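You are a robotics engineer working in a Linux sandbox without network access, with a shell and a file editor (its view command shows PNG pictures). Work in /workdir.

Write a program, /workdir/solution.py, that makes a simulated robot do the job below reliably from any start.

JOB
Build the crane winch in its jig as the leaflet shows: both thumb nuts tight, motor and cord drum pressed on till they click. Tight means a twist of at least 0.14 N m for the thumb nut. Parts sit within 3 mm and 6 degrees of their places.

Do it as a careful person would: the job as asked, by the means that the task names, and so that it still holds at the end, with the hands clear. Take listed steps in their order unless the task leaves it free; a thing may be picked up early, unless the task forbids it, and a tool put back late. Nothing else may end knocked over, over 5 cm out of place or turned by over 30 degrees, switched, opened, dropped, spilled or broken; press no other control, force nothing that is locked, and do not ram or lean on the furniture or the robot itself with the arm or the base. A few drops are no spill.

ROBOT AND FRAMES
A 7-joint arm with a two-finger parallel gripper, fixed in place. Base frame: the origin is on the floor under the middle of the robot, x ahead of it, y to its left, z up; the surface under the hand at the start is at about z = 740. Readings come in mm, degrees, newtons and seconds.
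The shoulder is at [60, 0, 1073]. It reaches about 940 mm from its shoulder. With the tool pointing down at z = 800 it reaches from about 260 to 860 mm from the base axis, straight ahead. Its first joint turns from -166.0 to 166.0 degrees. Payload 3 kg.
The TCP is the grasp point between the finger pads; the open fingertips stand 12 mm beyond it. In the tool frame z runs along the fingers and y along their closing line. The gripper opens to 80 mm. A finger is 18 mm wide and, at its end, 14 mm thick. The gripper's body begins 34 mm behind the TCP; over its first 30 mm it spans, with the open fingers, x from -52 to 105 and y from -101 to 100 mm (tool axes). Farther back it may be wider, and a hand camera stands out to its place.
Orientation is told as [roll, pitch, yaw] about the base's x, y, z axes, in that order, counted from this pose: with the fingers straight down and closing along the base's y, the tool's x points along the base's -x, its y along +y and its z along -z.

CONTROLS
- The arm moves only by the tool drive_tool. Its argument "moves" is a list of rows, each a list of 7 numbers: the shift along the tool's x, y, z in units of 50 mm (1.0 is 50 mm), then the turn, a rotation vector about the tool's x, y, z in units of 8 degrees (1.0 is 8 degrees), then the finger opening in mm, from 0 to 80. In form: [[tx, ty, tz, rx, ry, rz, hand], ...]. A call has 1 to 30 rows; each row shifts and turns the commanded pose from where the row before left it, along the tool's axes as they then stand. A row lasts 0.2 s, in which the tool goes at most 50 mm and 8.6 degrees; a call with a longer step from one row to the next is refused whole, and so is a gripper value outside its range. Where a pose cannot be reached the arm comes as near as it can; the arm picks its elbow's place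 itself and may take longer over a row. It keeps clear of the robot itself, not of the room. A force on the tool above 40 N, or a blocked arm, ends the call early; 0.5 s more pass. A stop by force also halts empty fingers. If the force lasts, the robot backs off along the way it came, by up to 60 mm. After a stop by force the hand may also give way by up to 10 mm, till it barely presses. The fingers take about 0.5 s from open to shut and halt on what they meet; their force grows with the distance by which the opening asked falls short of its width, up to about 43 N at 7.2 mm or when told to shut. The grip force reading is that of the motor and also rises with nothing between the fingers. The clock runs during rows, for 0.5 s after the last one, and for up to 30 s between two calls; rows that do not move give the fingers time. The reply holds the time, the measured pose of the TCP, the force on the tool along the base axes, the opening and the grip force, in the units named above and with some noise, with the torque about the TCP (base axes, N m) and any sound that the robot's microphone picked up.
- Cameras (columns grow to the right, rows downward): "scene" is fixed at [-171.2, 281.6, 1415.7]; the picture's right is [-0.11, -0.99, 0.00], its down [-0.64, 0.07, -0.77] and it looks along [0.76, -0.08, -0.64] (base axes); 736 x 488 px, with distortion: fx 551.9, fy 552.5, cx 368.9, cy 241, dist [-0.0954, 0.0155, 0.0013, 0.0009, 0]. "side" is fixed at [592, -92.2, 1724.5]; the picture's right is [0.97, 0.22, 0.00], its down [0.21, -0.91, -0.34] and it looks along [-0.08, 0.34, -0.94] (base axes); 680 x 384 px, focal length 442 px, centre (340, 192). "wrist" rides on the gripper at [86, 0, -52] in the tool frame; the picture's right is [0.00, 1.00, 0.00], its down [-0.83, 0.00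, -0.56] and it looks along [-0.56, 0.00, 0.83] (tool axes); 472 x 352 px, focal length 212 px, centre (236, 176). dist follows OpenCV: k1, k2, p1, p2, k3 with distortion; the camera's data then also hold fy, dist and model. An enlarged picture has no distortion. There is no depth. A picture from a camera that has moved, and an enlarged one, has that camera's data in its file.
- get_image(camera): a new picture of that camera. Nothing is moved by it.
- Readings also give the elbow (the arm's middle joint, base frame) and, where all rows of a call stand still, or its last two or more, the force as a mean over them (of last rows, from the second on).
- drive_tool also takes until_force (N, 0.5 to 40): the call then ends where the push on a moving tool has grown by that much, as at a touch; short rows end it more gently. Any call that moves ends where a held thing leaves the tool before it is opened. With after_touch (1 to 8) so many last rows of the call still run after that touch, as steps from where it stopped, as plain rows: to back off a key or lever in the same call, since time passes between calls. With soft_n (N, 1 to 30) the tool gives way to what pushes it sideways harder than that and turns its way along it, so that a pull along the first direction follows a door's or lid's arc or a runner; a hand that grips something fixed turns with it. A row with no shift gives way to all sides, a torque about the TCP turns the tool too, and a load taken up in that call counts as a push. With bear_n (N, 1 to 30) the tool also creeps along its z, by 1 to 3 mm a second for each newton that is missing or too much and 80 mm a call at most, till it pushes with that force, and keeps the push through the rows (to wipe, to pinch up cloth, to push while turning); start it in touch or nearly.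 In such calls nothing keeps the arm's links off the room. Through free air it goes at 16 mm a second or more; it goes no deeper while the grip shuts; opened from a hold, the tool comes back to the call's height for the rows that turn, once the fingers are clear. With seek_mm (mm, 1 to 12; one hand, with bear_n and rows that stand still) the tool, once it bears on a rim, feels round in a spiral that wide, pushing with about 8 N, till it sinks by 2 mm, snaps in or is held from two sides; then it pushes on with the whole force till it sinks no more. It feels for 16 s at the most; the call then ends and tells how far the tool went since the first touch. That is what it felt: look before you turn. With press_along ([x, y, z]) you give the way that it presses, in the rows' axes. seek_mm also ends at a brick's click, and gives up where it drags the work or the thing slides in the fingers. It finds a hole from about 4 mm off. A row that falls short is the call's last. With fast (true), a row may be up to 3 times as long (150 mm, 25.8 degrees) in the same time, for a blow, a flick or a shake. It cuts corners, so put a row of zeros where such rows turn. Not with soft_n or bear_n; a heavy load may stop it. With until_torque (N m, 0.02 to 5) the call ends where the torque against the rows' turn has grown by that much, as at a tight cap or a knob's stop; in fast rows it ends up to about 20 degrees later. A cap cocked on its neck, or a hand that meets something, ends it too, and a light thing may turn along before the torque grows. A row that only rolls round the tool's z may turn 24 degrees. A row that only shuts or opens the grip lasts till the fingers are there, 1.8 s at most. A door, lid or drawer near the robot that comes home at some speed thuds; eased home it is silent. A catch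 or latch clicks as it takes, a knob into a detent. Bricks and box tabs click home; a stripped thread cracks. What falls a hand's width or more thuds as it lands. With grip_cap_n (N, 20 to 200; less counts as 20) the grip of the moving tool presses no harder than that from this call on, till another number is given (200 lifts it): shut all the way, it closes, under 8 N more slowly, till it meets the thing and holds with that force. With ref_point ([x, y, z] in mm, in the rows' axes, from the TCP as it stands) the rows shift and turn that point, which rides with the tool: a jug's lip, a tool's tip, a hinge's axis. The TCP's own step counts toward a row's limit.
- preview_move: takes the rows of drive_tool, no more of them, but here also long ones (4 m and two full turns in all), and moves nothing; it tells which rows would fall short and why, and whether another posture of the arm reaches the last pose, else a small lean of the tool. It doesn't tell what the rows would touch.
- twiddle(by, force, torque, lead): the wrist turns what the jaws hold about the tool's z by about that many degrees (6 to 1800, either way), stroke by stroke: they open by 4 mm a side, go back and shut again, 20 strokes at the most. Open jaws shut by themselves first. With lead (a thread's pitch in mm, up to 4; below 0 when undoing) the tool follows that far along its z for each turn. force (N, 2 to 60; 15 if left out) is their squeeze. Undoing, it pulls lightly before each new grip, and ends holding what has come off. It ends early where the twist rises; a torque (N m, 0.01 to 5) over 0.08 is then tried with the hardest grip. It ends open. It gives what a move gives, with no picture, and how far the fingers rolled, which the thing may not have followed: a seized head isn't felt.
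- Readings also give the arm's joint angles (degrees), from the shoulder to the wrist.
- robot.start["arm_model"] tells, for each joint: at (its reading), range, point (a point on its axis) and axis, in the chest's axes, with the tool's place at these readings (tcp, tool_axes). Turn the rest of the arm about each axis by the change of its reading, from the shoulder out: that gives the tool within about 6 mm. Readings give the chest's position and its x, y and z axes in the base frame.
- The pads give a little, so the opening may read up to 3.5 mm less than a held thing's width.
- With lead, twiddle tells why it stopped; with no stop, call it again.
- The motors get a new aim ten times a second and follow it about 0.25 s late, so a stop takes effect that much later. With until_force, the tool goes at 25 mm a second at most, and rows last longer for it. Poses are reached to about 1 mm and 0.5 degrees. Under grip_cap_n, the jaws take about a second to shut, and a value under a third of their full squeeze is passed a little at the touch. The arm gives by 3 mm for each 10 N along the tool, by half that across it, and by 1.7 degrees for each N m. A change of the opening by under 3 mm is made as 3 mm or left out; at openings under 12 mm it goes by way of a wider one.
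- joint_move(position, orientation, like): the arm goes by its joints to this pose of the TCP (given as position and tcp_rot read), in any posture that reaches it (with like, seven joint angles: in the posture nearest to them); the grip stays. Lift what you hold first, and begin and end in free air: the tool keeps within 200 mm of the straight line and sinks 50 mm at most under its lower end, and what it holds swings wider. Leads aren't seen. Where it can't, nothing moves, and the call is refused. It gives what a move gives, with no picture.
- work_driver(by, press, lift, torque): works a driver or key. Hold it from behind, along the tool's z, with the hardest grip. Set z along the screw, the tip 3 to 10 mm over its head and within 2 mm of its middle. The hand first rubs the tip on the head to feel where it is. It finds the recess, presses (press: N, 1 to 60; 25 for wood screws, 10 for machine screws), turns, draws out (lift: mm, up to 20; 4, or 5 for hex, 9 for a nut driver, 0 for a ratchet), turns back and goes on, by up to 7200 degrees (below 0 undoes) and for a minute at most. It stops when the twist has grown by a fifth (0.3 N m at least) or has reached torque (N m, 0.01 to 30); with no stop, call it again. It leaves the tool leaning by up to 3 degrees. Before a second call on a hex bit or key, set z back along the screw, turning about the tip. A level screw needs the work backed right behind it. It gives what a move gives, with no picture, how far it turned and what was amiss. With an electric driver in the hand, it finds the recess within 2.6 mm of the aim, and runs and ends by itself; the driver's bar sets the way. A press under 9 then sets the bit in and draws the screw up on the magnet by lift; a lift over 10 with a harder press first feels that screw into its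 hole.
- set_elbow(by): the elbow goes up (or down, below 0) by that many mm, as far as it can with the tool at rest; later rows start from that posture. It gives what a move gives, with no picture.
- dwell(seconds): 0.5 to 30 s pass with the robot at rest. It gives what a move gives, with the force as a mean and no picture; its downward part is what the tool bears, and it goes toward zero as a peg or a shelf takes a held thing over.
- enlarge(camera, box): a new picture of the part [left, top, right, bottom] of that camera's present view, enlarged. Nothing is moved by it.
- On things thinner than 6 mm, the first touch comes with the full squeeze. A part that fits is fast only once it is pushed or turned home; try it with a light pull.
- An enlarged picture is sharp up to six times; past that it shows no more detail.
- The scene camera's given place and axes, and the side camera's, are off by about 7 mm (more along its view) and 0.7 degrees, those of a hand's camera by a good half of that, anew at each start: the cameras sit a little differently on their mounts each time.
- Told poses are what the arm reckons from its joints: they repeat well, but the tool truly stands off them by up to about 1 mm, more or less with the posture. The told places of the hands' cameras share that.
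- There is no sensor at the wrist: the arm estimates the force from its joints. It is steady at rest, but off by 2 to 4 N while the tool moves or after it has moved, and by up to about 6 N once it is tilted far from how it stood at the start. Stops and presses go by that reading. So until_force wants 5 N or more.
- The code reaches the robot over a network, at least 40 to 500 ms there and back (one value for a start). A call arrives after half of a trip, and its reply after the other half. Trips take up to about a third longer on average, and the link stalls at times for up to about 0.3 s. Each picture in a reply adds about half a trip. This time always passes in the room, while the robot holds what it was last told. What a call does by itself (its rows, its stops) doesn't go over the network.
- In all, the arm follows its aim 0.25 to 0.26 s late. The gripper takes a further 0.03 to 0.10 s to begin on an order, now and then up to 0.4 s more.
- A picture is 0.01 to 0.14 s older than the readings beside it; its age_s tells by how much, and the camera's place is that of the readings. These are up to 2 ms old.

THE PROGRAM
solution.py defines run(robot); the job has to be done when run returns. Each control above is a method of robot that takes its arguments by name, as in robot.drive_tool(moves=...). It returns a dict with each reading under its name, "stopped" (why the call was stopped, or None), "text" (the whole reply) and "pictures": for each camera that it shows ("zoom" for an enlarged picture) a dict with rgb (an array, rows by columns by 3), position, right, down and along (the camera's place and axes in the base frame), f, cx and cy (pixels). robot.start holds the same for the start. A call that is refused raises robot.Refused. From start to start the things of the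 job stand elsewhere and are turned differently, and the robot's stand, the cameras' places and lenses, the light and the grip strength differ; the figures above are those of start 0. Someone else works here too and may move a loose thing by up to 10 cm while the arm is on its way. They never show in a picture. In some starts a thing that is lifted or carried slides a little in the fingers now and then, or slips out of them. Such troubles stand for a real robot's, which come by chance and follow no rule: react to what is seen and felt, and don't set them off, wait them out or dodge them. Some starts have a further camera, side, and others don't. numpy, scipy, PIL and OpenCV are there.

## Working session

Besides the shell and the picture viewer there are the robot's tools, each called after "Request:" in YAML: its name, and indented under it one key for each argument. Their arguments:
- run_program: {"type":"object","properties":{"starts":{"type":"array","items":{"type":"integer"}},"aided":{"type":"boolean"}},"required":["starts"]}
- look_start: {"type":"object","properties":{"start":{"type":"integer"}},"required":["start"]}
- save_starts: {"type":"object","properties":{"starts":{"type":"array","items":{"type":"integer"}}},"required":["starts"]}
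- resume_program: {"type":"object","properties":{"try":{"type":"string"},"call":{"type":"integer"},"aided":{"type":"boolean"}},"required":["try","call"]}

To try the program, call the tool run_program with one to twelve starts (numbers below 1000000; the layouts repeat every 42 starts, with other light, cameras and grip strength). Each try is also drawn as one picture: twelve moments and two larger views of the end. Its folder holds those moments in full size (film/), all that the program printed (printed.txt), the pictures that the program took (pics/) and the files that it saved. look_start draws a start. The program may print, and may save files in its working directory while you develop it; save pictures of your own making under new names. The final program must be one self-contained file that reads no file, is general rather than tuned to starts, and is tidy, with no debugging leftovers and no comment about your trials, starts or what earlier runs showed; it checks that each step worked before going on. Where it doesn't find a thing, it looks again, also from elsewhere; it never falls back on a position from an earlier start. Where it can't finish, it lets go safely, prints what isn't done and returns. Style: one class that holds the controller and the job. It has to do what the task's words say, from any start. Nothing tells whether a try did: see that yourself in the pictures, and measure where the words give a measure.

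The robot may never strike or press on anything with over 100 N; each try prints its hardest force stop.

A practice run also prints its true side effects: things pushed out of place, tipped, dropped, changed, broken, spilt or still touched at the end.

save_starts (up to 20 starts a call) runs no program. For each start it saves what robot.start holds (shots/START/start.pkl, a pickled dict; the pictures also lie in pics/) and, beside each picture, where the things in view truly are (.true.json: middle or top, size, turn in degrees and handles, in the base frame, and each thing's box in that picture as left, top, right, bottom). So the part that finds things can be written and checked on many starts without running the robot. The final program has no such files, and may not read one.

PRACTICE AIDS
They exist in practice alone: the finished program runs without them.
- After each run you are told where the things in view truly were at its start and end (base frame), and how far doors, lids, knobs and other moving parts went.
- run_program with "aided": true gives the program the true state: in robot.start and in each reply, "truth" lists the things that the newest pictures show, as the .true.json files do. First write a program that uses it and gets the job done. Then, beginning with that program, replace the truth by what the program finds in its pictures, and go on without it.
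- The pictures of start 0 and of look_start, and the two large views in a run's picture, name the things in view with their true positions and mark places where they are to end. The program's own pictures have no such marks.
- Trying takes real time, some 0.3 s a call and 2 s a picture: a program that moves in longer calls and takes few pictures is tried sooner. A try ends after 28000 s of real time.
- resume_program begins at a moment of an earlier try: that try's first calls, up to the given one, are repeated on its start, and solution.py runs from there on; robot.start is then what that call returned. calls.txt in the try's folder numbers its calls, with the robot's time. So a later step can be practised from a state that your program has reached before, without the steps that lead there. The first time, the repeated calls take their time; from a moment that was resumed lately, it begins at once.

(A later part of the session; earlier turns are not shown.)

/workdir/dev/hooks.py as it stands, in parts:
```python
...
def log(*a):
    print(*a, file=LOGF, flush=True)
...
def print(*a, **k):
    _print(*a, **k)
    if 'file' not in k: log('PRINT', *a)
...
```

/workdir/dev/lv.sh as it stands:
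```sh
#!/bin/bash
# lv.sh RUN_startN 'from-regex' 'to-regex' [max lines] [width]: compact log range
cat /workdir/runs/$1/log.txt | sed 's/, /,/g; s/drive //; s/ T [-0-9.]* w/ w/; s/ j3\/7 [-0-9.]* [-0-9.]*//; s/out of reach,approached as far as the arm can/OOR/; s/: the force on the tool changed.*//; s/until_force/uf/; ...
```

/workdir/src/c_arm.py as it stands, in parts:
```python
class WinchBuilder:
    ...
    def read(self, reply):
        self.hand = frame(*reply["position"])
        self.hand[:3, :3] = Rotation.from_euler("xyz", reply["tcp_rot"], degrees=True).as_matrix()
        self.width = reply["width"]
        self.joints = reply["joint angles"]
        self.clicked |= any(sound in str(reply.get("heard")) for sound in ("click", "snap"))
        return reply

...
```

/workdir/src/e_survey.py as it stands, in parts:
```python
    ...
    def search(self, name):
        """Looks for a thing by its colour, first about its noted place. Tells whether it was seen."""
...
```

View /workdir/dev/m1.png

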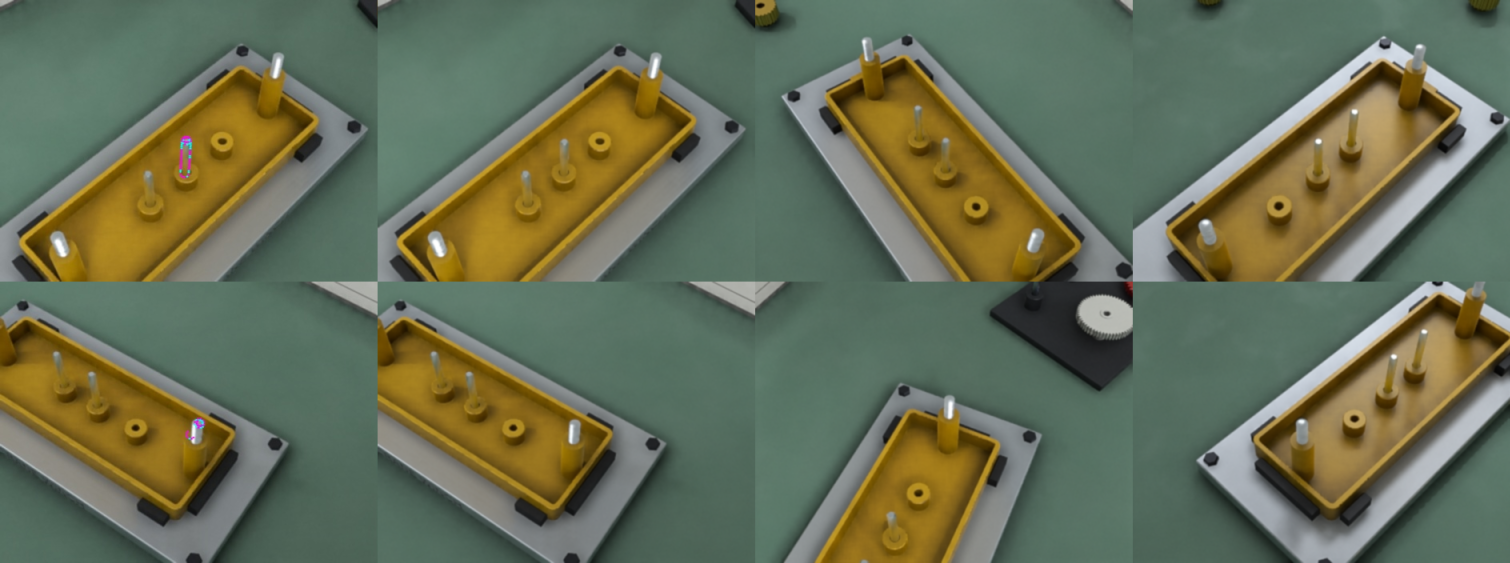

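```bash
cd /workdir && grep -n "TRUE\|LAB\|REC.*3d\|GRIP\|PRINT\|FOUND" runs/035_start5/log.txt | head -60 | cut -c1-190; echo; dev/lv.sh 035_start5 'GRIP left' '#90 ' 60 150
```

```text
1:LAB drops ['left shaft']
38:    TRUE in hand [-4.3, -0.7, 9.3] tilt 0 mine [-5.3, -0.0, 9.3] tilt 0.4
39:    TRUE in hand [-4.3, -0.7, 9.3] tilt 0 mine [-5.3, -0.0, 9.3] tilt 0.4
45:    TRUE in hand [-4.5, -0.1, 9.1] tilt 0 mine [-4.6, -0.4, 10.0] tilt 0.1
46:    TRUE in hand [-4.5, -0.1, 9.1] tilt 0 mine [-4.6, -0.4, 10.0] tilt 0.1
59:    TRUE moved winch case [-5.3, -0.2, 32.4] yaw 0.1 tilt 0
77:PRINT Trying again: LAB dropped the left shaft at row 8 of 18.
82:    TRUE moved short shaft [114.2, 2.2, 6.4] yaw 143.1 tilt 72
85:   REC r57 left shaft 3d [74.0, 5.0, 42.0] score 0.39 at [67.4, -2.2, 52.7] tilt 26.5 yaw -31 3.4s
91:   REC r65 left shaft 3d [107.0, 4.0, 29.0] score 0.56 at [114.1, 2.2, 5.9] tilt 65.3 yaw 168 2.6s
93:   FOUND left shaft at [114.1, 2.2, 5.9] tilt 65.3 yaw 162
96:   GRIP left shaft at [114.1, 2.2, 5.9] tilt 65.3 yaw 162 pitch -12 roll -14 wrist 116 in-hand tilt 53 hold [-10.1, -2.7, 23.7] (16, 4) 2.1s
106:    TRUE in hand [-0.8, -0.4, -10.0] tilt 8 mine [-1.7, 0.0, -11.4] tilt 0.2
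107:    TRUE in hand [-0.8, -0.4, -10.0] tilt 8 mine [-1.7, 0.0, -11.4] tilt 0.2
113:    TRUE in hand [-0.6, -0.3, -11.0] tilt 8 mine [-1.8, -0.4, -11.5] tilt 0.3
114:    TRUE in hand [-0.6, -0.3, -11.0] tilt 8 mine [-1.8, -0.4, -11.5] tilt 0.3
124:    TRUE in hand [-0.8, 0.2, -10.4] tilt 8 mine [-1.8, -0.6, -11.5] tilt 0.4
125:    TRUE in hand [-0.8, 0.2, -10.4] tilt 8 mine [-1.8, -0.6, -11.5] tilt 0.4
135:    TRUE in hand [-0.5, -0.3, -10.3] tilt 8 mine [-1.7, -0.3, -11.4] tilt 0.4
136:    TRUE in hand [-0.5, -0.3, -10.3] tilt 8 mine [-1.7, -0.3, -11.4] tilt 0.4
146:    TRUE in hand [-1.1, 0.2, -10.8] tilt 8 mine [-1.6, -0.4, -11.3] tilt 0.2
147:    TRUE in hand [-1.1, 0.2, -10.8] tilt 8 mine [-1.6, -0.4, -11.3] tilt 0.2
157:    TRUE in hand [-0.4, 0.1, -10.9] tilt 8 mine [-1.7, -0.7, -11.4] tilt 0.1
158:    TRUE in hand [-0.4, 0.1, -10.9] tilt 8 mine [-1.7, -0.7, -11.4] tilt 0.1
168:    TRUE in hand [-0.3, -0.3, -11.0] tilt 8 mine [-1.6, -0.2, -11.2] tilt 0.4
169:    TRUE in hand [-0.3, -0.3, -11.0] tilt 8 mine [-1.6, -0.2, -11.2] tilt 0.4
178:    TRUE in hand [-0.5, -0.3, -10.7] tilt 8 mine [-1.8, -0.3, -11.5] tilt 0.3
179:    TRUE in hand [-0.5, -0.3, -10.7] tilt 8 mine [-1.8, -0.3, -11.5] tilt 0.3
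189:    TRUE in hand [-0.7, 0.1, -11.1] tilt 8 mine [-1.6, -0.5, -11.3] tilt 0.6
190:    TRUE in hand [-0.7, 0.1, -11.1] tilt 8 mine [-1.6, -0.5, -11.3] tilt 0.6
199:    TRUE in hand [-1.0, 0.1, -10.7] tilt 8 mine [-1.7, -0.2, -11.5] tilt 0.4
200:    TRUE in hand [-1.0, 0.1, -10.7] tilt 8 mine [-1.7, -0.2, -11.5] tilt 0.4
210:    TRUE in hand [-0.4, 0.4, -10.7] tilt 8 mine [-1.7, -0.5, -11.4] tilt 0.3
211:    TRUE in hand [-0.4, 0.4, -10.7] tilt 8 mine [-1.7, -0.5, -11.4] tilt 0.3
220:    TRUE in hand [-1.2, -0.5, -10.6] tilt 8 mine [-1.7, -0.4, -11.4] tilt 0.2
221:    TRUE in hand [-1.2, -0.5, -10.6] tilt 8 mine [-1.7, -0.4, -11.4] tilt 0.2
231:    TRUE in hand [-0.6, -0.3, -10.6] tilt 8 mine [-1.7, -0.5, -11.4] tilt 0.5
232:    TRUE in hand [-0.6, -0.3, -10.6] tilt 8 mine [-1.7, -0.5, -11.4] tilt 0.5
241:    TRUE in hand [-0.3, 0.2, -10.9] tilt 8 mine [-1.8, -0.5, -11.5] tilt 0.2
242:    TRUE in hand [-0.3, 0.2, -10.9] tilt 8 mine [-1.8, -0.5, -11.5] tilt 0.2
255:    TRUE moved short shaft [-23.0, 4.8, 29.4] yaw -139.9 tilt 9
257:PRINT Trying again: the left shaft is not seen in its place.
263:   REC r171 left shaft 3d [-22.0, 4.0, 29.0] score 0.34 at [-22.4, 2.6, 44.2] tilt 32.7 yaw 18 2.8s
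269:   REC r179 left shaft 3d [-73.0, -2.0, 42.0] score 0.37 at [-69.6, 0.6, 38.0] tilt 10.2 yaw -5 3.3s
275:   REC r187 left shaft 3d [-71.0, -14.0, 42.0] score 0.36 at [-67.3, 1.1, 38.0] tilt 11.4 yaw -113 3.9s
279:   REC r193 left shaft 3d [-90.0, 44.0, 29.0] score 0.29 at [-95.6, 36.8, 12.7] tilt 32.9 yaw 40 2.6s
285:   REC r201 left shaft 3d [-70.0, 10.0, 42.0] score 0.46 at [-67.0, -0.2, 39.3] tilt 11.9 yaw 46 3.7s
289:   REC r207 left shaft 3d [-94.0, -45.0, 29.0] score 0.27 at [-97.6, -36.6, 8.7] tilt 53.2 yaw -72 2.8s
295:   REC r215 left shaft 3d [63.0, -14.0, 42.0] score 0.37 at [64.2, 0.6, 41.3] tilt 17.7 yaw 26 3.6s
301:   REC r223 left shaft 3d [71.0, 10.0, 42.0] score 0.26 at [67.7, 1.7, 39.3] tilt 12.6 yaw -57 3.5s
303:   FOUND left shaft at [-67.0, -0.2, 39.3] tilt 11.9 yaw -110
306:   GRIP left shaft at [-67.0, -0.2, 39.3] tilt 11.9 yaw -110 pitch 0 roll 0 wrist 52 in-hand tilt 12 hold [-1.3, -0.0, 34.4] (16, 4) 5.6s
315:    TRUE moved winch case [42.1, 3.5, 43.4] yaw 3.1 tilt 10
316:    TRUE moved short shaft [17.3, -0.1, 26.4] yaw -179.9 tilt 80
323:    TRUE moved winch case [43.5, 0.6, 38.4] yaw -0.9 tilt 3
324:    TRUE moved short shaft [20.1, 2.7, 19.4] yaw 162.1 tilt 89
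335:    TRUE moved short shaft [23.0, 2.7, 18.4] yaw 158.1 tilt 91
366:    TRUE moved winch case [45.6, -1.5, 37.4] yaw -0.9 tilt 3
376:    TRUE moved winch case [44.2, -4.3, 38.4] yaw -0.9 tilt 3
377:    TRUE moved short shaft [20.9, -2.2, 19.4] yaw 162.1 tilt 90

   GRIP left shaft at [114.1,2.2,5.9] tilt 65.3 yaw 162 pitch -12 roll -14 wrist 116 in-hand tilt 53 hold [-10.1,-2.7,23.7] (16,4) 2.1s
#66 t122 n11  p [114.11,5.5,53.8] [-14.1,-11.5,-8.9] F [0.4,1.1,1.6] w 16.0 g 0.1  
#67 t124 n2  p [114.11,5.93,37.4] [-14.1,-11.5,-8.9] F [0.3,0.9,2.1] w 16.0 g 0.2  
#68 t125 n5 {'uf': 10} p [113.4,5.64,18.4] [-14.0,-11.4,-8.9] F [-3.5,0.8,3.8] w 15.7 g 0.1  
#69 t126 n3  p [114.04,5.29,17.0] [-14.0,-11.4,-8.9] F [-2.2,0.7,0.7] w 3.1 g 35.6  
<< pick left shaft  
>> insert left shaft
#70 t128 n7  p [114.39,5.36,42.2] [-14.0,-11.4,-8.9] F [1.2,-0.1,-0.4] w 3.1 g 36.2  
#71 t135 n30  p [-25.2,9.36,98.2] [0.1,53.1,119.6] F [0.2,0.9,-0.9] w 3.1 g 36.4  
#72 t136 n4  p [-24.7,9.15,56.8] [0.1,53.0,119.5] F [1.2,0.4,1.0] w 3.1 g 36.3  
    TRUE in hand [-0.8,-0.4,-10.0] tilt 8 mine [-1.7,0.0,-11.4] tilt 0.2
   fit22 left shaft q=0.63 d [-0.13,-0.41,0.07,0.18,-0.05,0.34] at [-19.34,0.35,33.82] -75.4 tilt 0.3
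   fit23 left shaft q=0.63 d [-0.0,-0.37,0.82,0.16,-0.74,0.53] at [-19.54,0.7,34.44] -75.2 tilt 0.6
   fit24 left shaft q=0.60 d [0.17,-0.37,0.02,0.26,-1.49,0.53] at [-19.81,1.09,33.51] -75.2 tilt 1.3
   fit25 case q=0.73 d [0.17,0.8,-0.48,-0.0,-0.04,0.01] at [0.23,0.98,9.72] -0.4 tilt 0.2
#75 t138 n4  p [-24.92,9.79,47.6] [0.1,53.0,119.5] F [1.1,0.4,1.0] w 3.1 g 36.5  
    TRUE in hand [-0.6,-0.3,-11.0] tilt 8 mine [-1.8,-0.4,-11.5] tilt 0.3
   fit26 left shaft q=0.64 d [-0.08,-0.56,0.06,0.03,-0.06,0.45] at [-19.38,1.14,24.6] -75.3 tilt 0.2
   fit27 left shaft q=0.68 d [0.0,-0.48,0.76,0.19,-0.53,0.69] at [-19.6,1.32,25.21] -75.0 tilt 0.4
   fit28 left shaft q=0.66 d [-0.07,-0.48,0.01,0.2,-0.1,0.7] at [-19.48,1.11,24.55] -75.0 tilt 0.3
   fit29 case q=0.70 d [-0.08,0.13,-0.11,-0.01,-0.02,0.02] at [0.15,1.11,9.61] -0.3 tilt 0.2
#78 t141 n7  p [-25.13,10.0,47.3] [0.1,53.0,119.5] F [1.1,1.6,1.3] w 3.1 g 36.7  
#79 t143 n7  p [-25.84,9.57,47.5] [0.1,53.0,119.5] F [0.6,1.3,1.1] w 3.1 g 35.5  
#80 t145 n8 {'uf': 6.0} p [-25.69,9.71,44.7] [0.1,53.1,119.5] F [0.0,0.8,1.8] w 3.1 g 35.7 STOP 6
#81 t146 n2  p [-25.84,9.57,49.8] [0.1,53.0,119.5] F [-1.5,0.7,-1.1] w 3.1 g 35.9  
#82 t147 n3  p [-26.4,10.42,47.0] [-0.7,53.0,118.4] F [0.3,0.4,0.2] w 3.1 g 35.8  
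    TRUE in hand [-0.8,0.2,-10.4] tilt 8 mine [-1.8,-0.6,-11.5] tilt 0.4
   fit30 left shaft q=0.71 d [0.02,-0.27,0.02,0.05,-0.02,0.22] at [-21.1,1.73,23.97] -76.0 tilt 0.4
   fit31 left shaft q=0.73 d [0.0,-0.25,0.27,-0.01,0.0,0.36] at [-21.07,1.72,24.22] -75.8 tilt 0.5
   fit32 left shaft q=0.73 d [0.1,-0.24,0.01,0.09,-0.41,0.34] at [-21.24,1.93,23.88] -75.8 tilt 0.4
   fit33 case q=0.72 d [-0.32,-0.19,0.07,-0.01,-0.02,-0.0] at [-0.18,0.93,9.69] -0.3 tilt 0.2
#85 t150 n7  p [-25.34,10.92,46.6] [-0.7,53.0,118.4] F [-0.3,-0.9,0.8] w 3.1 g 36.3  
#86 t152 n7  p [-25.7,10.56,46.6] [-0.7,53.0,118.4] F [0.4,-0.8,1.5] w 3.1 g 36.2  
#87 t153 n7 {'uf': 6.0} p [-25.63,10.92,44.7] [-0.7,53.0,118.4] F [-0.2,-0.7,2.4] w 3.1 g 35.6 STOP 4
#88 t154 n2  p [-25.41,10.85,50.1] [-0.7,53.0,118.4] F [0.8,-1.3,0.1] w 3.1 g 35.7  
#89 t156 n3  p [-25.34,8.51,47.2] [-0.7,53.0,118.9] F [0.1,0.4,0.7] w 3.1 g 35.5  
    TRUE in hand [-0.5,-0.3,-10.3] tilt 8 mine [-1.7,-0.3,-11.4] tilt 0.4
   fit34 left shaft q=0.66 d [0.15,-0.4,0.07,-0.11,-0.02,0.32] at [-19.84,0.08,24.22] -75.3 tilt 0.6
   fit35 left shaft q=0.61 d [-0.0,-0.27,0.25,0.42,0.74,0.39] at [-19.9,-0.48,24.53] -75.3 tilt 0.9
   fit36 left shaft q=0.66 d [0.15,-0.32,0.01,0.13,0.03,0.46] at [-19.96,-0.0,24.17] -75.2 tilt 0.4
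   fit37 case q=0.72 d [0.13,0.26,-0.04,-0.01,-0.01,0.03] at [-0.05,1.18,9.65] -0.3 tilt 0.2
#92 t158 n7  p [-25.34,8.65,46.9] [-0.7,53.0,118.9] F [0.1,0.7,1.3] w 3.1 g 36.5  
#93 t160 n7  p [-24.63,9.08,47.0] [-0.7,53.0,118.9] F [1.6,-1.2,2.1] w 3.1 g 36.4  
#94 t162 n8 {'uf': 6.0} p [-24.7,9.29,44.5] [-0.7,53.0,118.9] F [0.8,0.1,2.8] w 3.1 g 35.7 STOP 5
#95 t163 n2  p [-24.56,9.15,50.6] [-0.7,53.0,118.9] F [2.1,2.6,0.8] w 3.1 g 36.1  
#96 t164 n3  p [-26.68,9.43,47.1] [0.2,52.6,119.6] F [2.2,1.7,1.0] w 3.1 g 36.2  
    TRUE in hand [-1.1,0.2,-10.8] tilt 8 mine [-1.6,-0.4,-11.3] tilt 0.2
   fit38 left shaft q=0.64 d [-0.03,-0.59,0.06,-0.04,-0.05,0.48] at [-21.21,0.98,24.02] -75.2 tilt 0.3
   fit39 left shaft q=0.68 d [0.0,-0.51,0.53,0.11,-0.28,0.73] at [-21.36,1.04,24.46] -75.0 tilt 0.5
   fit40 left shaft q=0.69 d [0.62,-0.48,0.02,0.36,-3.19,0.68] at [-22.38,2.55,23.48] -75.0 tilt 3.4
   fit41 case q=0.69 d [0.27,-0.02,-0.23,-0.01,-0.01,-0.02] at [0.22,1.17,9.42] -0.3 tilt 0.2
#99 t166 n7  p [-25.76,8.79,47.0] [0.2,52.6,119.6] F [0.8,0.9,0.5] w 3.1 g 36.3  
#100 t168 n7  p [-26.61,9.92,46.9] [0.2,52.6,119.6] F [0.3,1.5,0.1] w 3.1 g 35.6  
#101 t170 n8 {'uf': 6.0} p [-26.61,10.07,45.0] [0.2,52.6,119.6] F [-1.0,1.4,1.3] w 3.1 g 36.0 STOP 5
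#102 t171 n2  p [-26.61,9.78,49.6] [0.2,52.5,119.6] F [-1.3,1.2,0.9] w 3.1 g 36.4  
#103 t172 n3  p [-24.49,9.79,46.7] [0.1,53.0,119.5] F [-1.5,1.2,0.4] w 3.1 g 36.3  
    TRUE in hand [-0.4,0.1,-10.9] tilt 8 mine [-1.7,-0.7,-11.4] tilt 0.1
   fit42 left shaft q=0.66 d [0.19,-0.23,0.08,0.1,0.07,0.18] at [-19.42,1.13,23.74] -75.5 tilt 0.3
   fit43 left shaft q=0.59 d [0.0,-0.2,0.49,0.09,0.95,0.29] at [-19.16,0.65,24.31] -75.4 tilt 1.2
   fit44 left shaft q=0.63 d [0.23,-0.21,0.01,0.08,-0.05,0.3] at [-19.45,1.21,23.65] -75.4 tilt 0.2
```

```bash
cd /workdir && grep -n "TRUE moved\|LAB\|REC.*3d\|GRIP\|PRINT\|FOUND\|fish" runs/035_start1/log.txt | head -70 | cut -c1-190
```

```text
1:LAB drops ['long shaft']
58:    TRUE moved winch case [-4.4, -0.1, 32.7] yaw 0.1 tilt 0
76:PRINT Trying again: the left shaft slipped out of the fingers.
81:    TRUE moved short shaft [305.7, -24.4, 7.7] yaw -78.9 tilt 90
87:   REC r58 left shaft 3d [259.0, -11.0, 38.0] score 0.25 at [275.5, -18.5, 44.5] tilt 80.2 yaw -177 2.9s
93:   REC r66 left shaft 3d [305.0, -24.0, 38.0] score 0.68 at [304.9, -24.4, 8.2] tilt 89.2 yaw 15 3.1s
95:   FOUND left shaft at [304.9, -24.4, 8.2] tilt 90.0 yaw 9
98:   GRIP left shaft at [304.9, -24.4, 8.2] tilt 90.0 yaw 9 pitch 30 roll 0 wrist -103 in-hand tilt 120 hold [-13.2, 0.0, 25.9] (16, 4) 0.4s
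108:PRINT Trying again: the left shaft has to be gripped anew.
121:    TRUE moved short shaft [139.0, -149.7, 1.7] yaw -104.9 tilt 90
124:   REC r86 left shaft 3d [140.0, -149.0, 18.0] score 0.66 at [138.9, -149.4, 1.5] tilt 90.5 yaw -14 1.5s
126:   FOUND left shaft at [138.9, -149.4, 1.5] tilt 90.0 yaw 164
129:   GRIP left shaft at [138.9, -149.4, 1.5] tilt 90.0 yaw 164 pitch 46 roll 0 wrist -74 in-hand tilt 44 hold [-13.1, 0.0, 32.1] (16, 4) 0.5s
138:PRINT Trying again: the left shaft has to be gripped anew.
148:    TRUE moved short shaft [125.0, -149.8, 1.7] yaw -90.9 tilt 90
151:   REC r103 left shaft 3d [142.0, -150.0, 18.0] score 0.66 at [125.1, -150.1, 2.2] tilt 89.4 yaw 178 1.5s
158:   REC r111 left shaft 3d [125.0, -150.0, 18.0] score 0.66 at [124.5, -150.1, 1.5] tilt 89.9 yaw 177 1.5s
160:   FOUND left shaft at [124.5, -150.1, 1.5] tilt 90.0 yaw 179
163:   GRIP left shaft at [124.5, -150.1, 1.5] tilt 90.0 yaw 179 pitch 46 roll 0 wrist -87 in-hand tilt 44 hold [-13.1, 0.0, 32.1] (16, 4) 0.5s
172:PRINT Trying again: the left shaft has to be gripped anew.
182:    TRUE moved short shaft [126.9, -137.8, 1.7] yaw -135.9 tilt 90
188:   REC r130 left shaft 3d [140.0, -151.0, 18.0] score 0.66 at [126.0, -137.9, 2.2] tilt 89.3 yaw -51 1.7s
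192:   REC r136 left shaft 3d [126.0, -138.0, 18.0] score 0.66 at [126.0, -137.9, 2.2] tilt 88.5 yaw -57 1.7s
194:   FOUND left shaft at [126.0, -137.9, 2.2] tilt 90.0 yaw -46
197:   GRIP left shaft at [126.0, -137.9, 2.2] tilt 90.0 yaw -46 pitch 45 roll -0 wrist -40 in-hand tilt 45 hold [13.1, 0.0, 32.1] (16, 4) 1.2s
204:PRINT Trying again: the fingers missed the left shaft.
209:    TRUE moved short shaft [180.8, -77.6, 1.7] yaw 82.1 tilt 90
212:   REC r150 left shaft 3d [126.0, -138.0, 18.0] score 0.00 at [130.6, -131.9, 15.5] tilt 38.7 yaw -48 1.7s
218:   REC r158 left shaft 3d [179.0, -80.0, 30.0] score 0.60 at [181.2, -77.8, 0.7] tilt 92.0 yaw 2 2.5s
220:   FOUND left shaft at [181.2, -77.8, 0.7] tilt 90.0 yaw 171
223:>> fish_out left shaft at [181.2, -77.8, 0.7] tilt 90.0 yaw 171
230:<< fish_out left shaft
231:PRINT Trying again: the left shaft lies where it cannot be gripped well.
241:    TRUE moved short shaft [142.0, -147.7, 1.7] yaw -100.9 tilt 90
244:   REC r175 left shaft 3d [141.0, -149.0, 18.0] score 0.66 at [140.6, -147.5, 1.5] tilt 91.3 yaw 176 1.6s
246:   FOUND left shaft at [140.6, -147.5, 1.5] tilt 90.0 yaw -11
249:   GRIP left shaft at [140.6, -147.5, 1.5] tilt 90.0 yaw -11 pitch 45 roll -0 wrist -78 in-hand tilt 45 hold [13.1, 0.0, 32.1] (16, 4) 0.6s
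258:PRINT Trying again: the left shaft has to be gripped anew.
273:   REC r194 left shaft 3d [141.0, -150.0, 18.0] score 0.66 at [125.3, -137.0, 0.8] tilt 88.4 yaw 138 1.7s
277:   REC r200 left shaft 3d [125.0, -137.0, 18.0] score 0.67 at [125.3, -137.0, 2.2] tilt 89.4 yaw -49 1.6s
279:   FOUND left shaft at [125.3, -137.0, 2.2] tilt 90.0 yaw -47
282:   GRIP left shaft at [125.3, -137.0, 2.2] tilt 90.0 yaw -47 pitch 45 roll -0 wrist -40 in-hand tilt 45 hold [13.1, 0.0, 32.1] (16, 4) 1.1s
291:PRINT Trying again: the left shaft has to be gripped anew.
301:    TRUE moved short shaft [87.9, -117.9, 1.7] yaw -94.9 tilt 90
304:   REC r217 left shaft 3d [106.0, -119.0, 18.0] score 0.65 at [86.8, -117.7, 0.8] tilt 90.9 yaw -22 1.7s
311:   REC r225 left shaft 3d [87.0, -118.0, 18.0] score 0.66 at [86.8, -118.4, 1.5] tilt 91.1 yaw -172 1.6s
313:   FOUND left shaft at [86.8, -118.4, 1.5] tilt 90.0 yaw -4
316:   GRIP left shaft at [86.8, -118.4, 1.5] tilt 90.0 yaw -4 pitch -26 roll 0 wrist -80 in-hand tilt 64 hold [-13.0, 0.0, 29.7] (16, 4) 0.6s
325:PRINT Trying again: the left shaft has to be gripped anew.
338:   GRIP left shaft at [139.1, -150.2, 17.5] tilt 0.0 yaw 90 pitch -0 roll 0 wrist -1 in-hand tilt 0 hold [0.0, 0.0, 31.0] (20, 4) 0.1s
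340:    TRUE moved short shaft [150.9, -131.7, 1.7] yaw -93.9 tilt 90
343:   GRIP left shaft at [139.1, -150.2, 17.5] tilt 0.0 yaw 90 pitch -0 roll 0 wrist -1 in-hand tilt 0 hold [0.0, 0.0, 31.0] (20, 4) 0.1s
349:PRINT Trying again: the fingers missed the left shaft.
352:PRINT Stopped: no way was found to mount the left shaft. Not done: left shaft, middle shaft, long shaft.
```

```bash
cd /workdir && for s in 0 1 6 9 10 12 13 16; do echo "== $s"; python - runs/035_start$s/log.txt <<'PY'
import sys,re
L=open(sys.argv[1]).read().split('\n')
for i,l in enumerate(L):
    if 'GRIP' in l and ('pitch -26' in l or 'pitch -25' in l):
        print(l.strip()[:130])
        for m in L[i+1:i+32]:
            if m.startswith('#') and ('until_force' in m or ' n3 ' in m):
                print('     ',re.sub(r" T [-0-9.]* w",' w',m.replace(', ',',').replace('drive ',''))[:118].split(' j3')[0])
            if 'TRUE moved' in m or 'PRINT' in m: print('     ',m.strip()[:100])
            if m.startswith(('<< pick','>> comb')) and L.index(m,i+1)>i+14: break
PY
done
```

```text
== 0
GRIP middle shaft at [64.4, 73.8, 0.8] tilt 90.0 yaw 48 pitch -25 roll 0 wrist -120 in-hand tilt 64 hold [-13.0, 0.0, 29.7] (16, 4
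      #90 t180 n5 {'until_force': 10} p [72.77,83.52,15.0] [0.1,-25.5,-132.2] F [-4.3,-2.5,9.5] w 15.8 g 0.1
      #91 t182 n3  p [72.56,84.58,14.8] [0.0,-25.4,-132.1] F [-0.8,-2.5,7.5] w 2.1 g 42.9
      PRINT Trying again: the middle shaft has to be gripped anew.
      #95 t197 n21 {'until_force': 6.0} p [127.22,-142.68,30.2] [0.1,62.4,149.7] F [-3.0,0.3,4.9] w 2.5 g 43.0
      #96 t199 n3  p [127.29,-142.75,30.2] [0.1,62.4,149.7] F [-3.1,0.1,4.4] w 11.5 g 0.1
      TRUE moved short shaft [137.0, -148.6, 17.2] yaw -60.1 tilt 180
      #101 t208 n5 {'until_force': 10} p [136.61,-149.41,31.0] [0.1,0.1,150.2] F [0.4,-2.0,3.1] w 19.5 g 0.1
      #103 t210 n3  p [136.68,-149.34,31.1] [0.0,0.1,150.2] F [0.4,-1.8,3.3] w 3.1 g 42.9
== 1
GRIP left shaft at [86.8, -118.4, 1.5] tilt 90.0 yaw -4 pitch -26 roll 0 wrist -80 in-hand tilt 64 hold [-13.0, 0.0, 29.7] (16, 4)
      #227 t496 n3  p [98.61,-120.63,43.5] [0.0,-25.6,175.4] F [-0.6,-1.0,1.7] w 15.5 g 0.1
      #229 t499 n5 {'until_force': 10} p [99.01,-120.13,14.7] [0.0,-25.6,175.4] F [0.8,-2.0,2.7] w 15.5 g 0.2
      #230 t500 n3  p [99.11,-120.13,15.1] [0.0,-25.5,175.4] F [0.8,-3.2,3.9] w 2.6 g 29.2
      PRINT Trying again: the left shaft has to be gripped anew.
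      #234 t511 n21 {'until_force': 6.0} p [127.17,-146.97,41.7] [0.0,62.1,164.9] F [0.9,0.3,1.5] w 2.6 g 29.7
      #235 t512 n3  p [127.07,-147.07,41.7] [0.0,62.1,164.9] F [0.6,0.2,1.6] w 11.9 g 0.2
      TRUE moved short shaft [150.9, -131.7, 1.7] yaw -93.9 tilt 90
      #242 t528 n5 {'until_force': 10} p [139.27,-149.24,30.2] [0.0,0.0,90.5] F [-0.1,-0.4,1.8] w 19.8 g 0.1
== 6
GRIP left shaft at [71.5, -148.6, 1.5] tilt 90.0 yaw -138 pitch -25 roll 0 wrist -124 in-hand tilt 65 hold [13.0, 0.0, 29.7] (16, 
      #115 t241 n5 {'until_force': 10} p [79.87,-138.7,14.9] [-0.5,-25.4,222.4] F [-0.4,-0.7,0.2] w 15.8 g 0.1
      #117 t244 n3  p [80.08,-140.61,15.0] [-0.4,-25.3,222.4] F [-1.0,-0.9,-2.9] w 0.0 g 22.4
      PRINT Trying again: the fingers missed the left shaft.
      #118 t246 n3  p [80.08,-140.61,15.0] [-0.4,-25.3,222.4] F [-0.9,-0.7,-2.7] w 10.1 g 0.1
      TRUE moved short shaft [49.4, -205.2, 1.7] yaw 133.1 tilt 90
      #136 t280 n5 {'until_force': 10} p [58.4,-194.67,14.8] [-0.3,-25.7,221.7] F [0.6,-0.7,-0.3] w 15.6 g 0.0
      #138 t283 n3  p [59.04,-197.43,14.9] [-0.2,-25.7,221.7] F [-0.9,0.0,0.1] w 2.9 g 27.9
GRIP left shaft at [49.9, -205.2, 1.5] tilt 90.0 yaw 42 pitch -26 roll 0 wrist -125 in-hand tilt 64 hold [-13.0, 0.0, 29.7] (16, 4
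      #136 t280 n5 {'until_force': 10} p [58.4,-194.67,14.8] [-0.3,-25.7,221.7] F [0.6,-0.7,-0.3] w 15.6 g 0.0
      #138 t283 n3  p [59.04,-197.43,14.9] [-0.2,-25.7,221.7] F [-0.9,0.0,0.1] w 2.9 g 27.9
      PRINT Trying again: the left shaft has to be gripped anew.
      #142 t296 n21 {'until_force': 6.0} p [56.76,-147.3,28.3] [-0.3,62.4,165.0] F [0.3,-5.9,1.1] w 2.9 g 27.4
      #143 t297 n3  p [56.69,-147.23,28.4] [-0.3,62.4,165.0] F [0.5,-5.4,0.3] w 11.8 g 0.1
      TRUE moved short shaft [68.4, -150.7, 16.7] yaw -3.9 tilt 180
      #150 t312 n5 {'until_force': 10} p [68.72,-149.61,30.9] [-0.1,0.3,105.4] F [1.4,-0.7,-1.7] w 19.7 g 0.1
== 9
GRIP left shaft at [130.1, -120.0, 1.5] tilt 90.0 yaw -0 pitch -26 roll 0 wrist -84 in-hand tilt 64 hold [-13.0, -0.0, 29.7] (16, 
      #85 t155 n5 {'until_force': 10} p [142.47,-120.24,14.5] [-0.2,-25.5,179.4] F [0.3,-1.7,2.5] w 15.8 g 0.0
      #86 t156 n3  p [142.47,-120.24,14.5] [-0.2,-25.5,179.4] F [0.7,-1.9,2.1] w 2.6 g 33.8
      PRINT Trying again: the left shaft has to be gripped anew.
      #90 t168 n21 {'until_force': 6.0} p [129.09,-113.54,31.1] [-1.3,61.5,148.8] F [0.2,-1.7,2.1] w 2.6 g 33.5
      #91 t170 n3  p [129.23,-113.54,31.6] [-0.8,61.6,149.3] F [0.0,-2.6,4.2] w 11.6 g 0.0
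      TRUE moved short shaft [139.4, -118.8, 16.5] yaw 156.1 tilt 180
      #96 t177 n5 {'until_force': 10} p [138.57,-118.62,31.4] [0.8,0.7,150.2] F [0.5,-1.7,-0.6] w 19.8 g 0.1
      #98 t179 n3  p [138.57,-118.62,31.5] [0.8,0.7,150.2] F [0.6,-1.6,-0.6] w 3.3 g 33.8
== 10
GRIP left shaft at [-71.5, -109.1, 1.5] tilt 90.0 yaw -45 pitch -26 roll 0 wrist -21 in-hand tilt 64 hold [-13.0, 0.0, 29.7] (16, 
      #86 t185 n5 {'until_force': 10} p [-62.33,-117.73,14.5] [0.1,-25.5,134.9] F [-0.7,-0.6,2.7] w 15.4 g 0.1
      #87 t186 n3  p [-62.26,-117.66,14.7] [0.0,-25.5,134.9] F [-0.5,-0.7,3.0] w 2.9 g 28.3
      PRINT Trying again: the left shaft has to be gripped anew.
      #91 t198 n21 {'until_force': 6.0} p [-82.06,-115.8,30.5] [-0.2,62.5,165.0] F [0.1,-1.7,3.0] w 2.9 g 27.5
      #92 t199 n3  p [-82.06,-115.8,30.4] [-0.2,62.5,165.0] F [0.4,-1.8,2.2] w 11.8 g 0.2
      TRUE moved short shaft [-71.0, -119.1, 16.3] yaw -162.1 tilt 0
      #97 t207 n5 {'until_force': 10} p [-70.26,-119.7,30.6] [0.0,0.0,164.7] F [-0.3,-2.3,2.7] w 19.8 g 0.1
      #99 t208 n3  p [-70.26,-119.7,30.7] [0.0,0.0,164.7] F [-0.3,-2.3,2.8] w 3.3 g 27.9
== 12
GRIP left shaft at [233.6, -133.8, 2.2] tilt 90.0 yaw -59 pitch -26 roll 0 wrist -22 in-hand tilt 64 hold [-13.0, 0.0, 29.7] (16, 
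      #95 t205 n5 {'until_force': 10} p [240.64,-144.53,16.0] [-0.1,-25.2,121.2] F [-1.0,-0.4,0.7] w 15.8 g 0.0
      #96 t207 n3  p [240.64,-144.53,16.1] [-0.1,-25.2,121.2] F [-1.1,-0.4,0.8] w 2.8 g 28.2
      PRINT Trying again: the left shaft has to be gripped anew.
      #100 t221 n21 {'until_force': 6.0} p [257.24,-143.08,31.4] [0.0,62.5,30.2] F [0.4,-0.8,3.9] w 2.8 g 27.9
      #101 t222 n3  p [257.24,-143.08,31.4] [0.0,62.5,30.2] F [0.2,-1.0,3.7] w 11.8 g 0.0
      TRUE moved short shaft [245.6, -150.1, 16.8] yaw 175.2 tilt 0
      #106 t230 n5 {'until_force': 10} p [246.76,-149.71,31.4] [-0.1,-0.3,30.1] F [-0.4,-0.3,2.0] w 19.7 g 0.0
      #108 t231 n3  p [246.66,-149.71,31.5] [-0.1,-0.3,30.2] F [-0.3,-0.5,2.0] w 3.4 g 27.8
GRIP middle shaft at [-3.5, -115.2, 2.2] tilt 90.0 yaw 165 pitch -25 roll 0 wrist -40 in-hand tilt 65 hold [13.0, -0.0, 29.7] (16,
      #184 t427 n5 {'until_force': 10} p [8.56,-118.47,15.0] [-0.1,-25.4,166.1] F [1.1,-0.4,3.0] w 15.5 g 0.2
      #185 t428 n3  p [8.56,-118.47,15.0] [-0.1,-25.4,166.1] F [1.1,-0.5,3.1] w 2.8 g 28.1
      PRINT Trying again: the middle shaft has to be gripped anew.
      #189 t440 n21 {'until_force': 6.0} p [-12.02,-123.94,30.5] [-0.3,62.3,-164.7] F [3.0,-2.7,2.6] w 2.8 g 27.9
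      #190 t442 n3  p [-12.82,-124.24,30.5] [-0.3,62.3,-164.7] F [4.2,-1.5,0.9] w 11.8 g 0.0
      TRUE moved short shaft [-0.5, -120.9, 16.8] yaw -175.8 tilt 180
      #195 t450 n5 {'until_force': 10} p [-1.43,-120.91,31.0] [0.1,0.3,-164.7] F [1.1,-0.3,2.2] w 19.7 g 0.1
      #198 t453 n3  p [-0.23,-120.2,30.8] [0.1,0.3,-164.7] F [0.4,-1.0,0.7] w 3.4 g 28.0
== 13
GRIP left shaft at [102.3, -109.7, 1.5] tilt 90.0 yaw 98 pitch -25 roll 0 wrist -7 in-hand tilt 65 hold [13.0, -0.0, 29.7] (16, 4)
      #104 t237 n5 {'until_force': 10} p [103.09,-121.62,14.7] [0.0,-25.7,97.4] F [-1.1,-1.1,-0.9] w 15.6 g 0.1
      #105 t238 n3  p [103.09,-121.76,14.6] [0.0,-25.6,97.4] F [-1.1,-1.0,-0.9] w 2.6 g 42.1
      PRINT Trying again: the left shaft has to be gripped anew.
      #109 t252 n21 {'until_force': 6.0} p [117.3,-119.6,29.7] [0.6,62.5,0.4] F [-2.5,0.3,1.4] w 2.6 g 41.9
      #110 t254 n3  p [117.3,-119.6,29.8] [0.8,62.0,0.6] F [-2.5,0.4,0.1] w 11.7 g 0.0
      TRUE moved short shaft [105.7, -120.1, 16.2] yaw -126.1 tilt 180
      #115 t262 n5 {'until_force': 10} p [105.21,-120.63,30.6] [-0.2,-0.2,-0.4] F [-1.6,0.2,1.3] w 19.6 g 0.1
      #117 t264 n3  p [105.14,-120.56,30.7] [-0.2,-0.2,-0.3] F [-1.6,0.0,1.3] w 3.1 g 42.0
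== 16
GRIP middle shaft at [-36.7, -149.0, 1.5] tilt 90.0 yaw 150 pitch -25 roll 0 wrist -39 in-hand tilt 65 hold [13.0, -0.0, 29.7] (16
      #104 t205 n5 {'until_force': 10} p [-25.96,-155.34,14.4] [0.1,-25.3,150.2] F [0.2,0.1,0.7] w 15.8 g 0.0
      #105 t207 n3  p [-25.95,-155.48,14.7] [0.1,-25.3,150.2] F [0.0,-0.2,0.9] w 2.9 g 32.9
      PRINT Trying again: the middle shaft has to be gripped anew.
      #109 t218 n21 {'until_force': 6.0} p [-46.68,-143.4,30.7] [-0.1,62.7,149.9] F [-2.0,2.6,1.9] w 2.6 g 33.5
      #110 t220 n3  p [-46.68,-143.4,30.7] [-0.1,62.7,149.9] F [-1.7,2.4,0.4] w 11.8 g 0.0
      TRUE moved short shaft [-37.0, -149.5, 17.0] yaw -174.0 tilt 0
      #117 t235 n5 {'until_force': 10} p [-36.71,-148.27,31.4] [0.1,-0.2,104.8] F [0.3,0.8,0.7] w 19.7 g 0.0
      #120 t239 n3  p [-37.27,-148.98,31.3] [0.1,-0.2,104.8] F [-0.2,0.4,0.5] w 3.1 g 32.8
```

```bash
cd /workdir && python - <<'PY'
import glob,re,collections,numpy as np
D=collections.defaultdict(list); S=[]
for f in sorted(glob.glob('runs/03[0-4]*/log.txt')+glob.glob('runs/02[5-9]*/log.txt')):
    L=open(f).read().split('\n')
    for i,l in enumerate(L):
        if l.startswith('>> check_seat'):
            for m in L[i+1:i+5]:
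                q=re.search(r'fit\d+ .* q=([\d.]+)',m)
                if q: D[l[14:]].append(float(q[1])); break
for k,v in D.items(): print(k,len(v),np.sort(v)[:7],np.median(v))
for f in sorted(glob.glob('runs/035*/log.txt')):
    L=open(f).read().split('\n')
    for i,l in enumerate(L):
        if 'GRIP' in l and 'tilt 0.0 yaw' in l:
            for m in L[i+1:i+4]:
                if 'fit' in m: print(f[5:16],m.strip()[:110])
PY
```

```text
case 25 [0.72 0.73 0.75 0.76 0.77 0.78 0.78] 0.81
left shaft 24 [0.09 0.56 0.6  0.62 0.64 0.67 0.67] 0.715
middle shaft 21 [0.5  0.56 0.61 0.63 0.63 0.63 0.64] 0.71
long shaft 22 [0.16 0.3  0.67 0.69 0.7  0.7  0.7 ] 0.75
red gear 20 [0.67 0.71 0.73 0.74 0.77 0.78 0.78] 0.8
green gear 20 [0.4  0.72 0.74 0.76 0.77 0.78 0.78] 0.795
white gear 20 [0.8  0.88 0.88 0.89 0.89 0.89 0.89] 0.9
bridge 20 [0.69 0.71 0.73 0.75 0.76 0.76 0.76] 0.79
motor 18 [0.58 0.6  0.6  0.61 0.62 0.62 0.63] 0.66
spacer 18 [0.59 0.6  0.61 0.62 0.63 0.63 0.63] 0.65
drum 18 [0.54 0.55 0.56 0.57 0.59 0.59 0.6 ] 0.625
left nut 6 [0.71 0.76 0.76 0.78 0.83 0.88] 0.77
right nut 6 [0.66 0.73 0.79 0.82 0.88 0.91] 0.8049999999999999
035_start0/ fit28 middle shaft q=0.59 d [-0.88, 0.75, 0.08, 0.0, 0.0, 0.0] at [137.17, -149.15, 0.08] 44.9 tilt 0.0
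035_start0/ fit29 middle shaft q=0.63 d [0.05, 0.28, 0.26, -0.0, 0.0, -0.0] at [137.0, -148.92, 0.34] 44.9 tilt 0.0
035_start1/ fit22 left shaft q=0.01 d [-0.06, 2.07, 0.0, -0.0, -0.0, -0.0] at [137.0, -150.3, 0.0] 90.1 tilt 0.0
035_start1/ fit23 left shaft q=0.03 d [-0.06, 1.8, 0.0, -0.0, -0.0, 0.0] at [137.26, -150.3, 0.0] 90.1 tilt 0.0
035_start10 fit22 left shaft q=0.63 d [-0.18, 0.05, -0.04, 0.0, -0.0, -0.0] at [-70.47, -118.93, -0.04] 44.9 tilt 0.0
035_start10 fit23 left shaft q=0.65 d [0.06, -0.04, 0.07, 0.0, -0.0, 0.0] at [-70.39, -118.92, 0.03] 44.9 tilt 0.0
035_start12 fit22 left shaft q=0.46 d [0.12, -0.24, 0.03, 0.0, 0.0, 0.0] at [246.36, -149.66, 0.03] 0.2 tilt 0.0
035_start12 fit23 left shaft q=0.76 d [0.04, -0.08, 0.19, 0.0, 0.0, 0.0] at [246.4, -149.74, 0.22] 0.2 tilt 0.0
035_start12 fit34 middle shaft q=0.57 d [0.37, -0.12, -0.06, -0.0, 0.0, -0.0] at [-0.56, -120.6, -0.06] 0.2 tilt 0.0
035_start12 fit35 middle shaft q=0.57 d [0.03, -0.12, 0.03, -0.0, -0.0, -0.0] at [-0.53, -120.72, -0.04] 0.2 tilt 0.0
035_start13 fit18 left shaft q=0.60 d [-0.7, -0.31, -0.09, -0.0, 0.0, 0.0] at [104.91, -120.04, -0.09] 44.9 tilt 0.0
035_start13 fit19 left shaft q=0.75 d [0.25, 0.03, 0.18, -0.0, 0.0, 0.0] at [105.07, -119.84, 0.09] 44.9 tilt 0.0
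035_start16 fit28 middle shaft q=0.66 d [-0.45, 0.71, 0.06, -0.0, -0.0, 0.0] at [-36.93, -149.19, 0.06] 45.0 tilt 0.0
035_start16 fit29 middle shaft q=0.67 d [-0.05, 0.09, 0.09, -0.0, -0.0, -0.0] at [-37.03, -149.17, 0.15] 45.0 tilt 0.0
035_start6/ fit22 left shaft q=0.57 d [0.13, -0.31, -0.0, 0.0, -0.0, -0.0] at [69.07, -150.62, -0.0] 45.1 tilt 0.0
035_start6/ fit23 left shaft q=0.69 d [-0.05, -0.01, -0.0, 0.0, -0.0, 0.0] at [69.05, -150.67, -0.01] 45.1 tilt 0.0
035_start9/ fit18 left shaft q=0.68 d [0.61, 0.2, 0.05, -0.0, 0.0, 0.0] at [139.34, -118.57, 0.05] 45.1 tilt 0.0
035_start9/ fit19 left shaft q=0.69 d [-0.21, -0.23, 0.15, -0.0, 0.0, 0.0] at [139.36, -118.88, 0.2] 45.1 tilt 0.0
```

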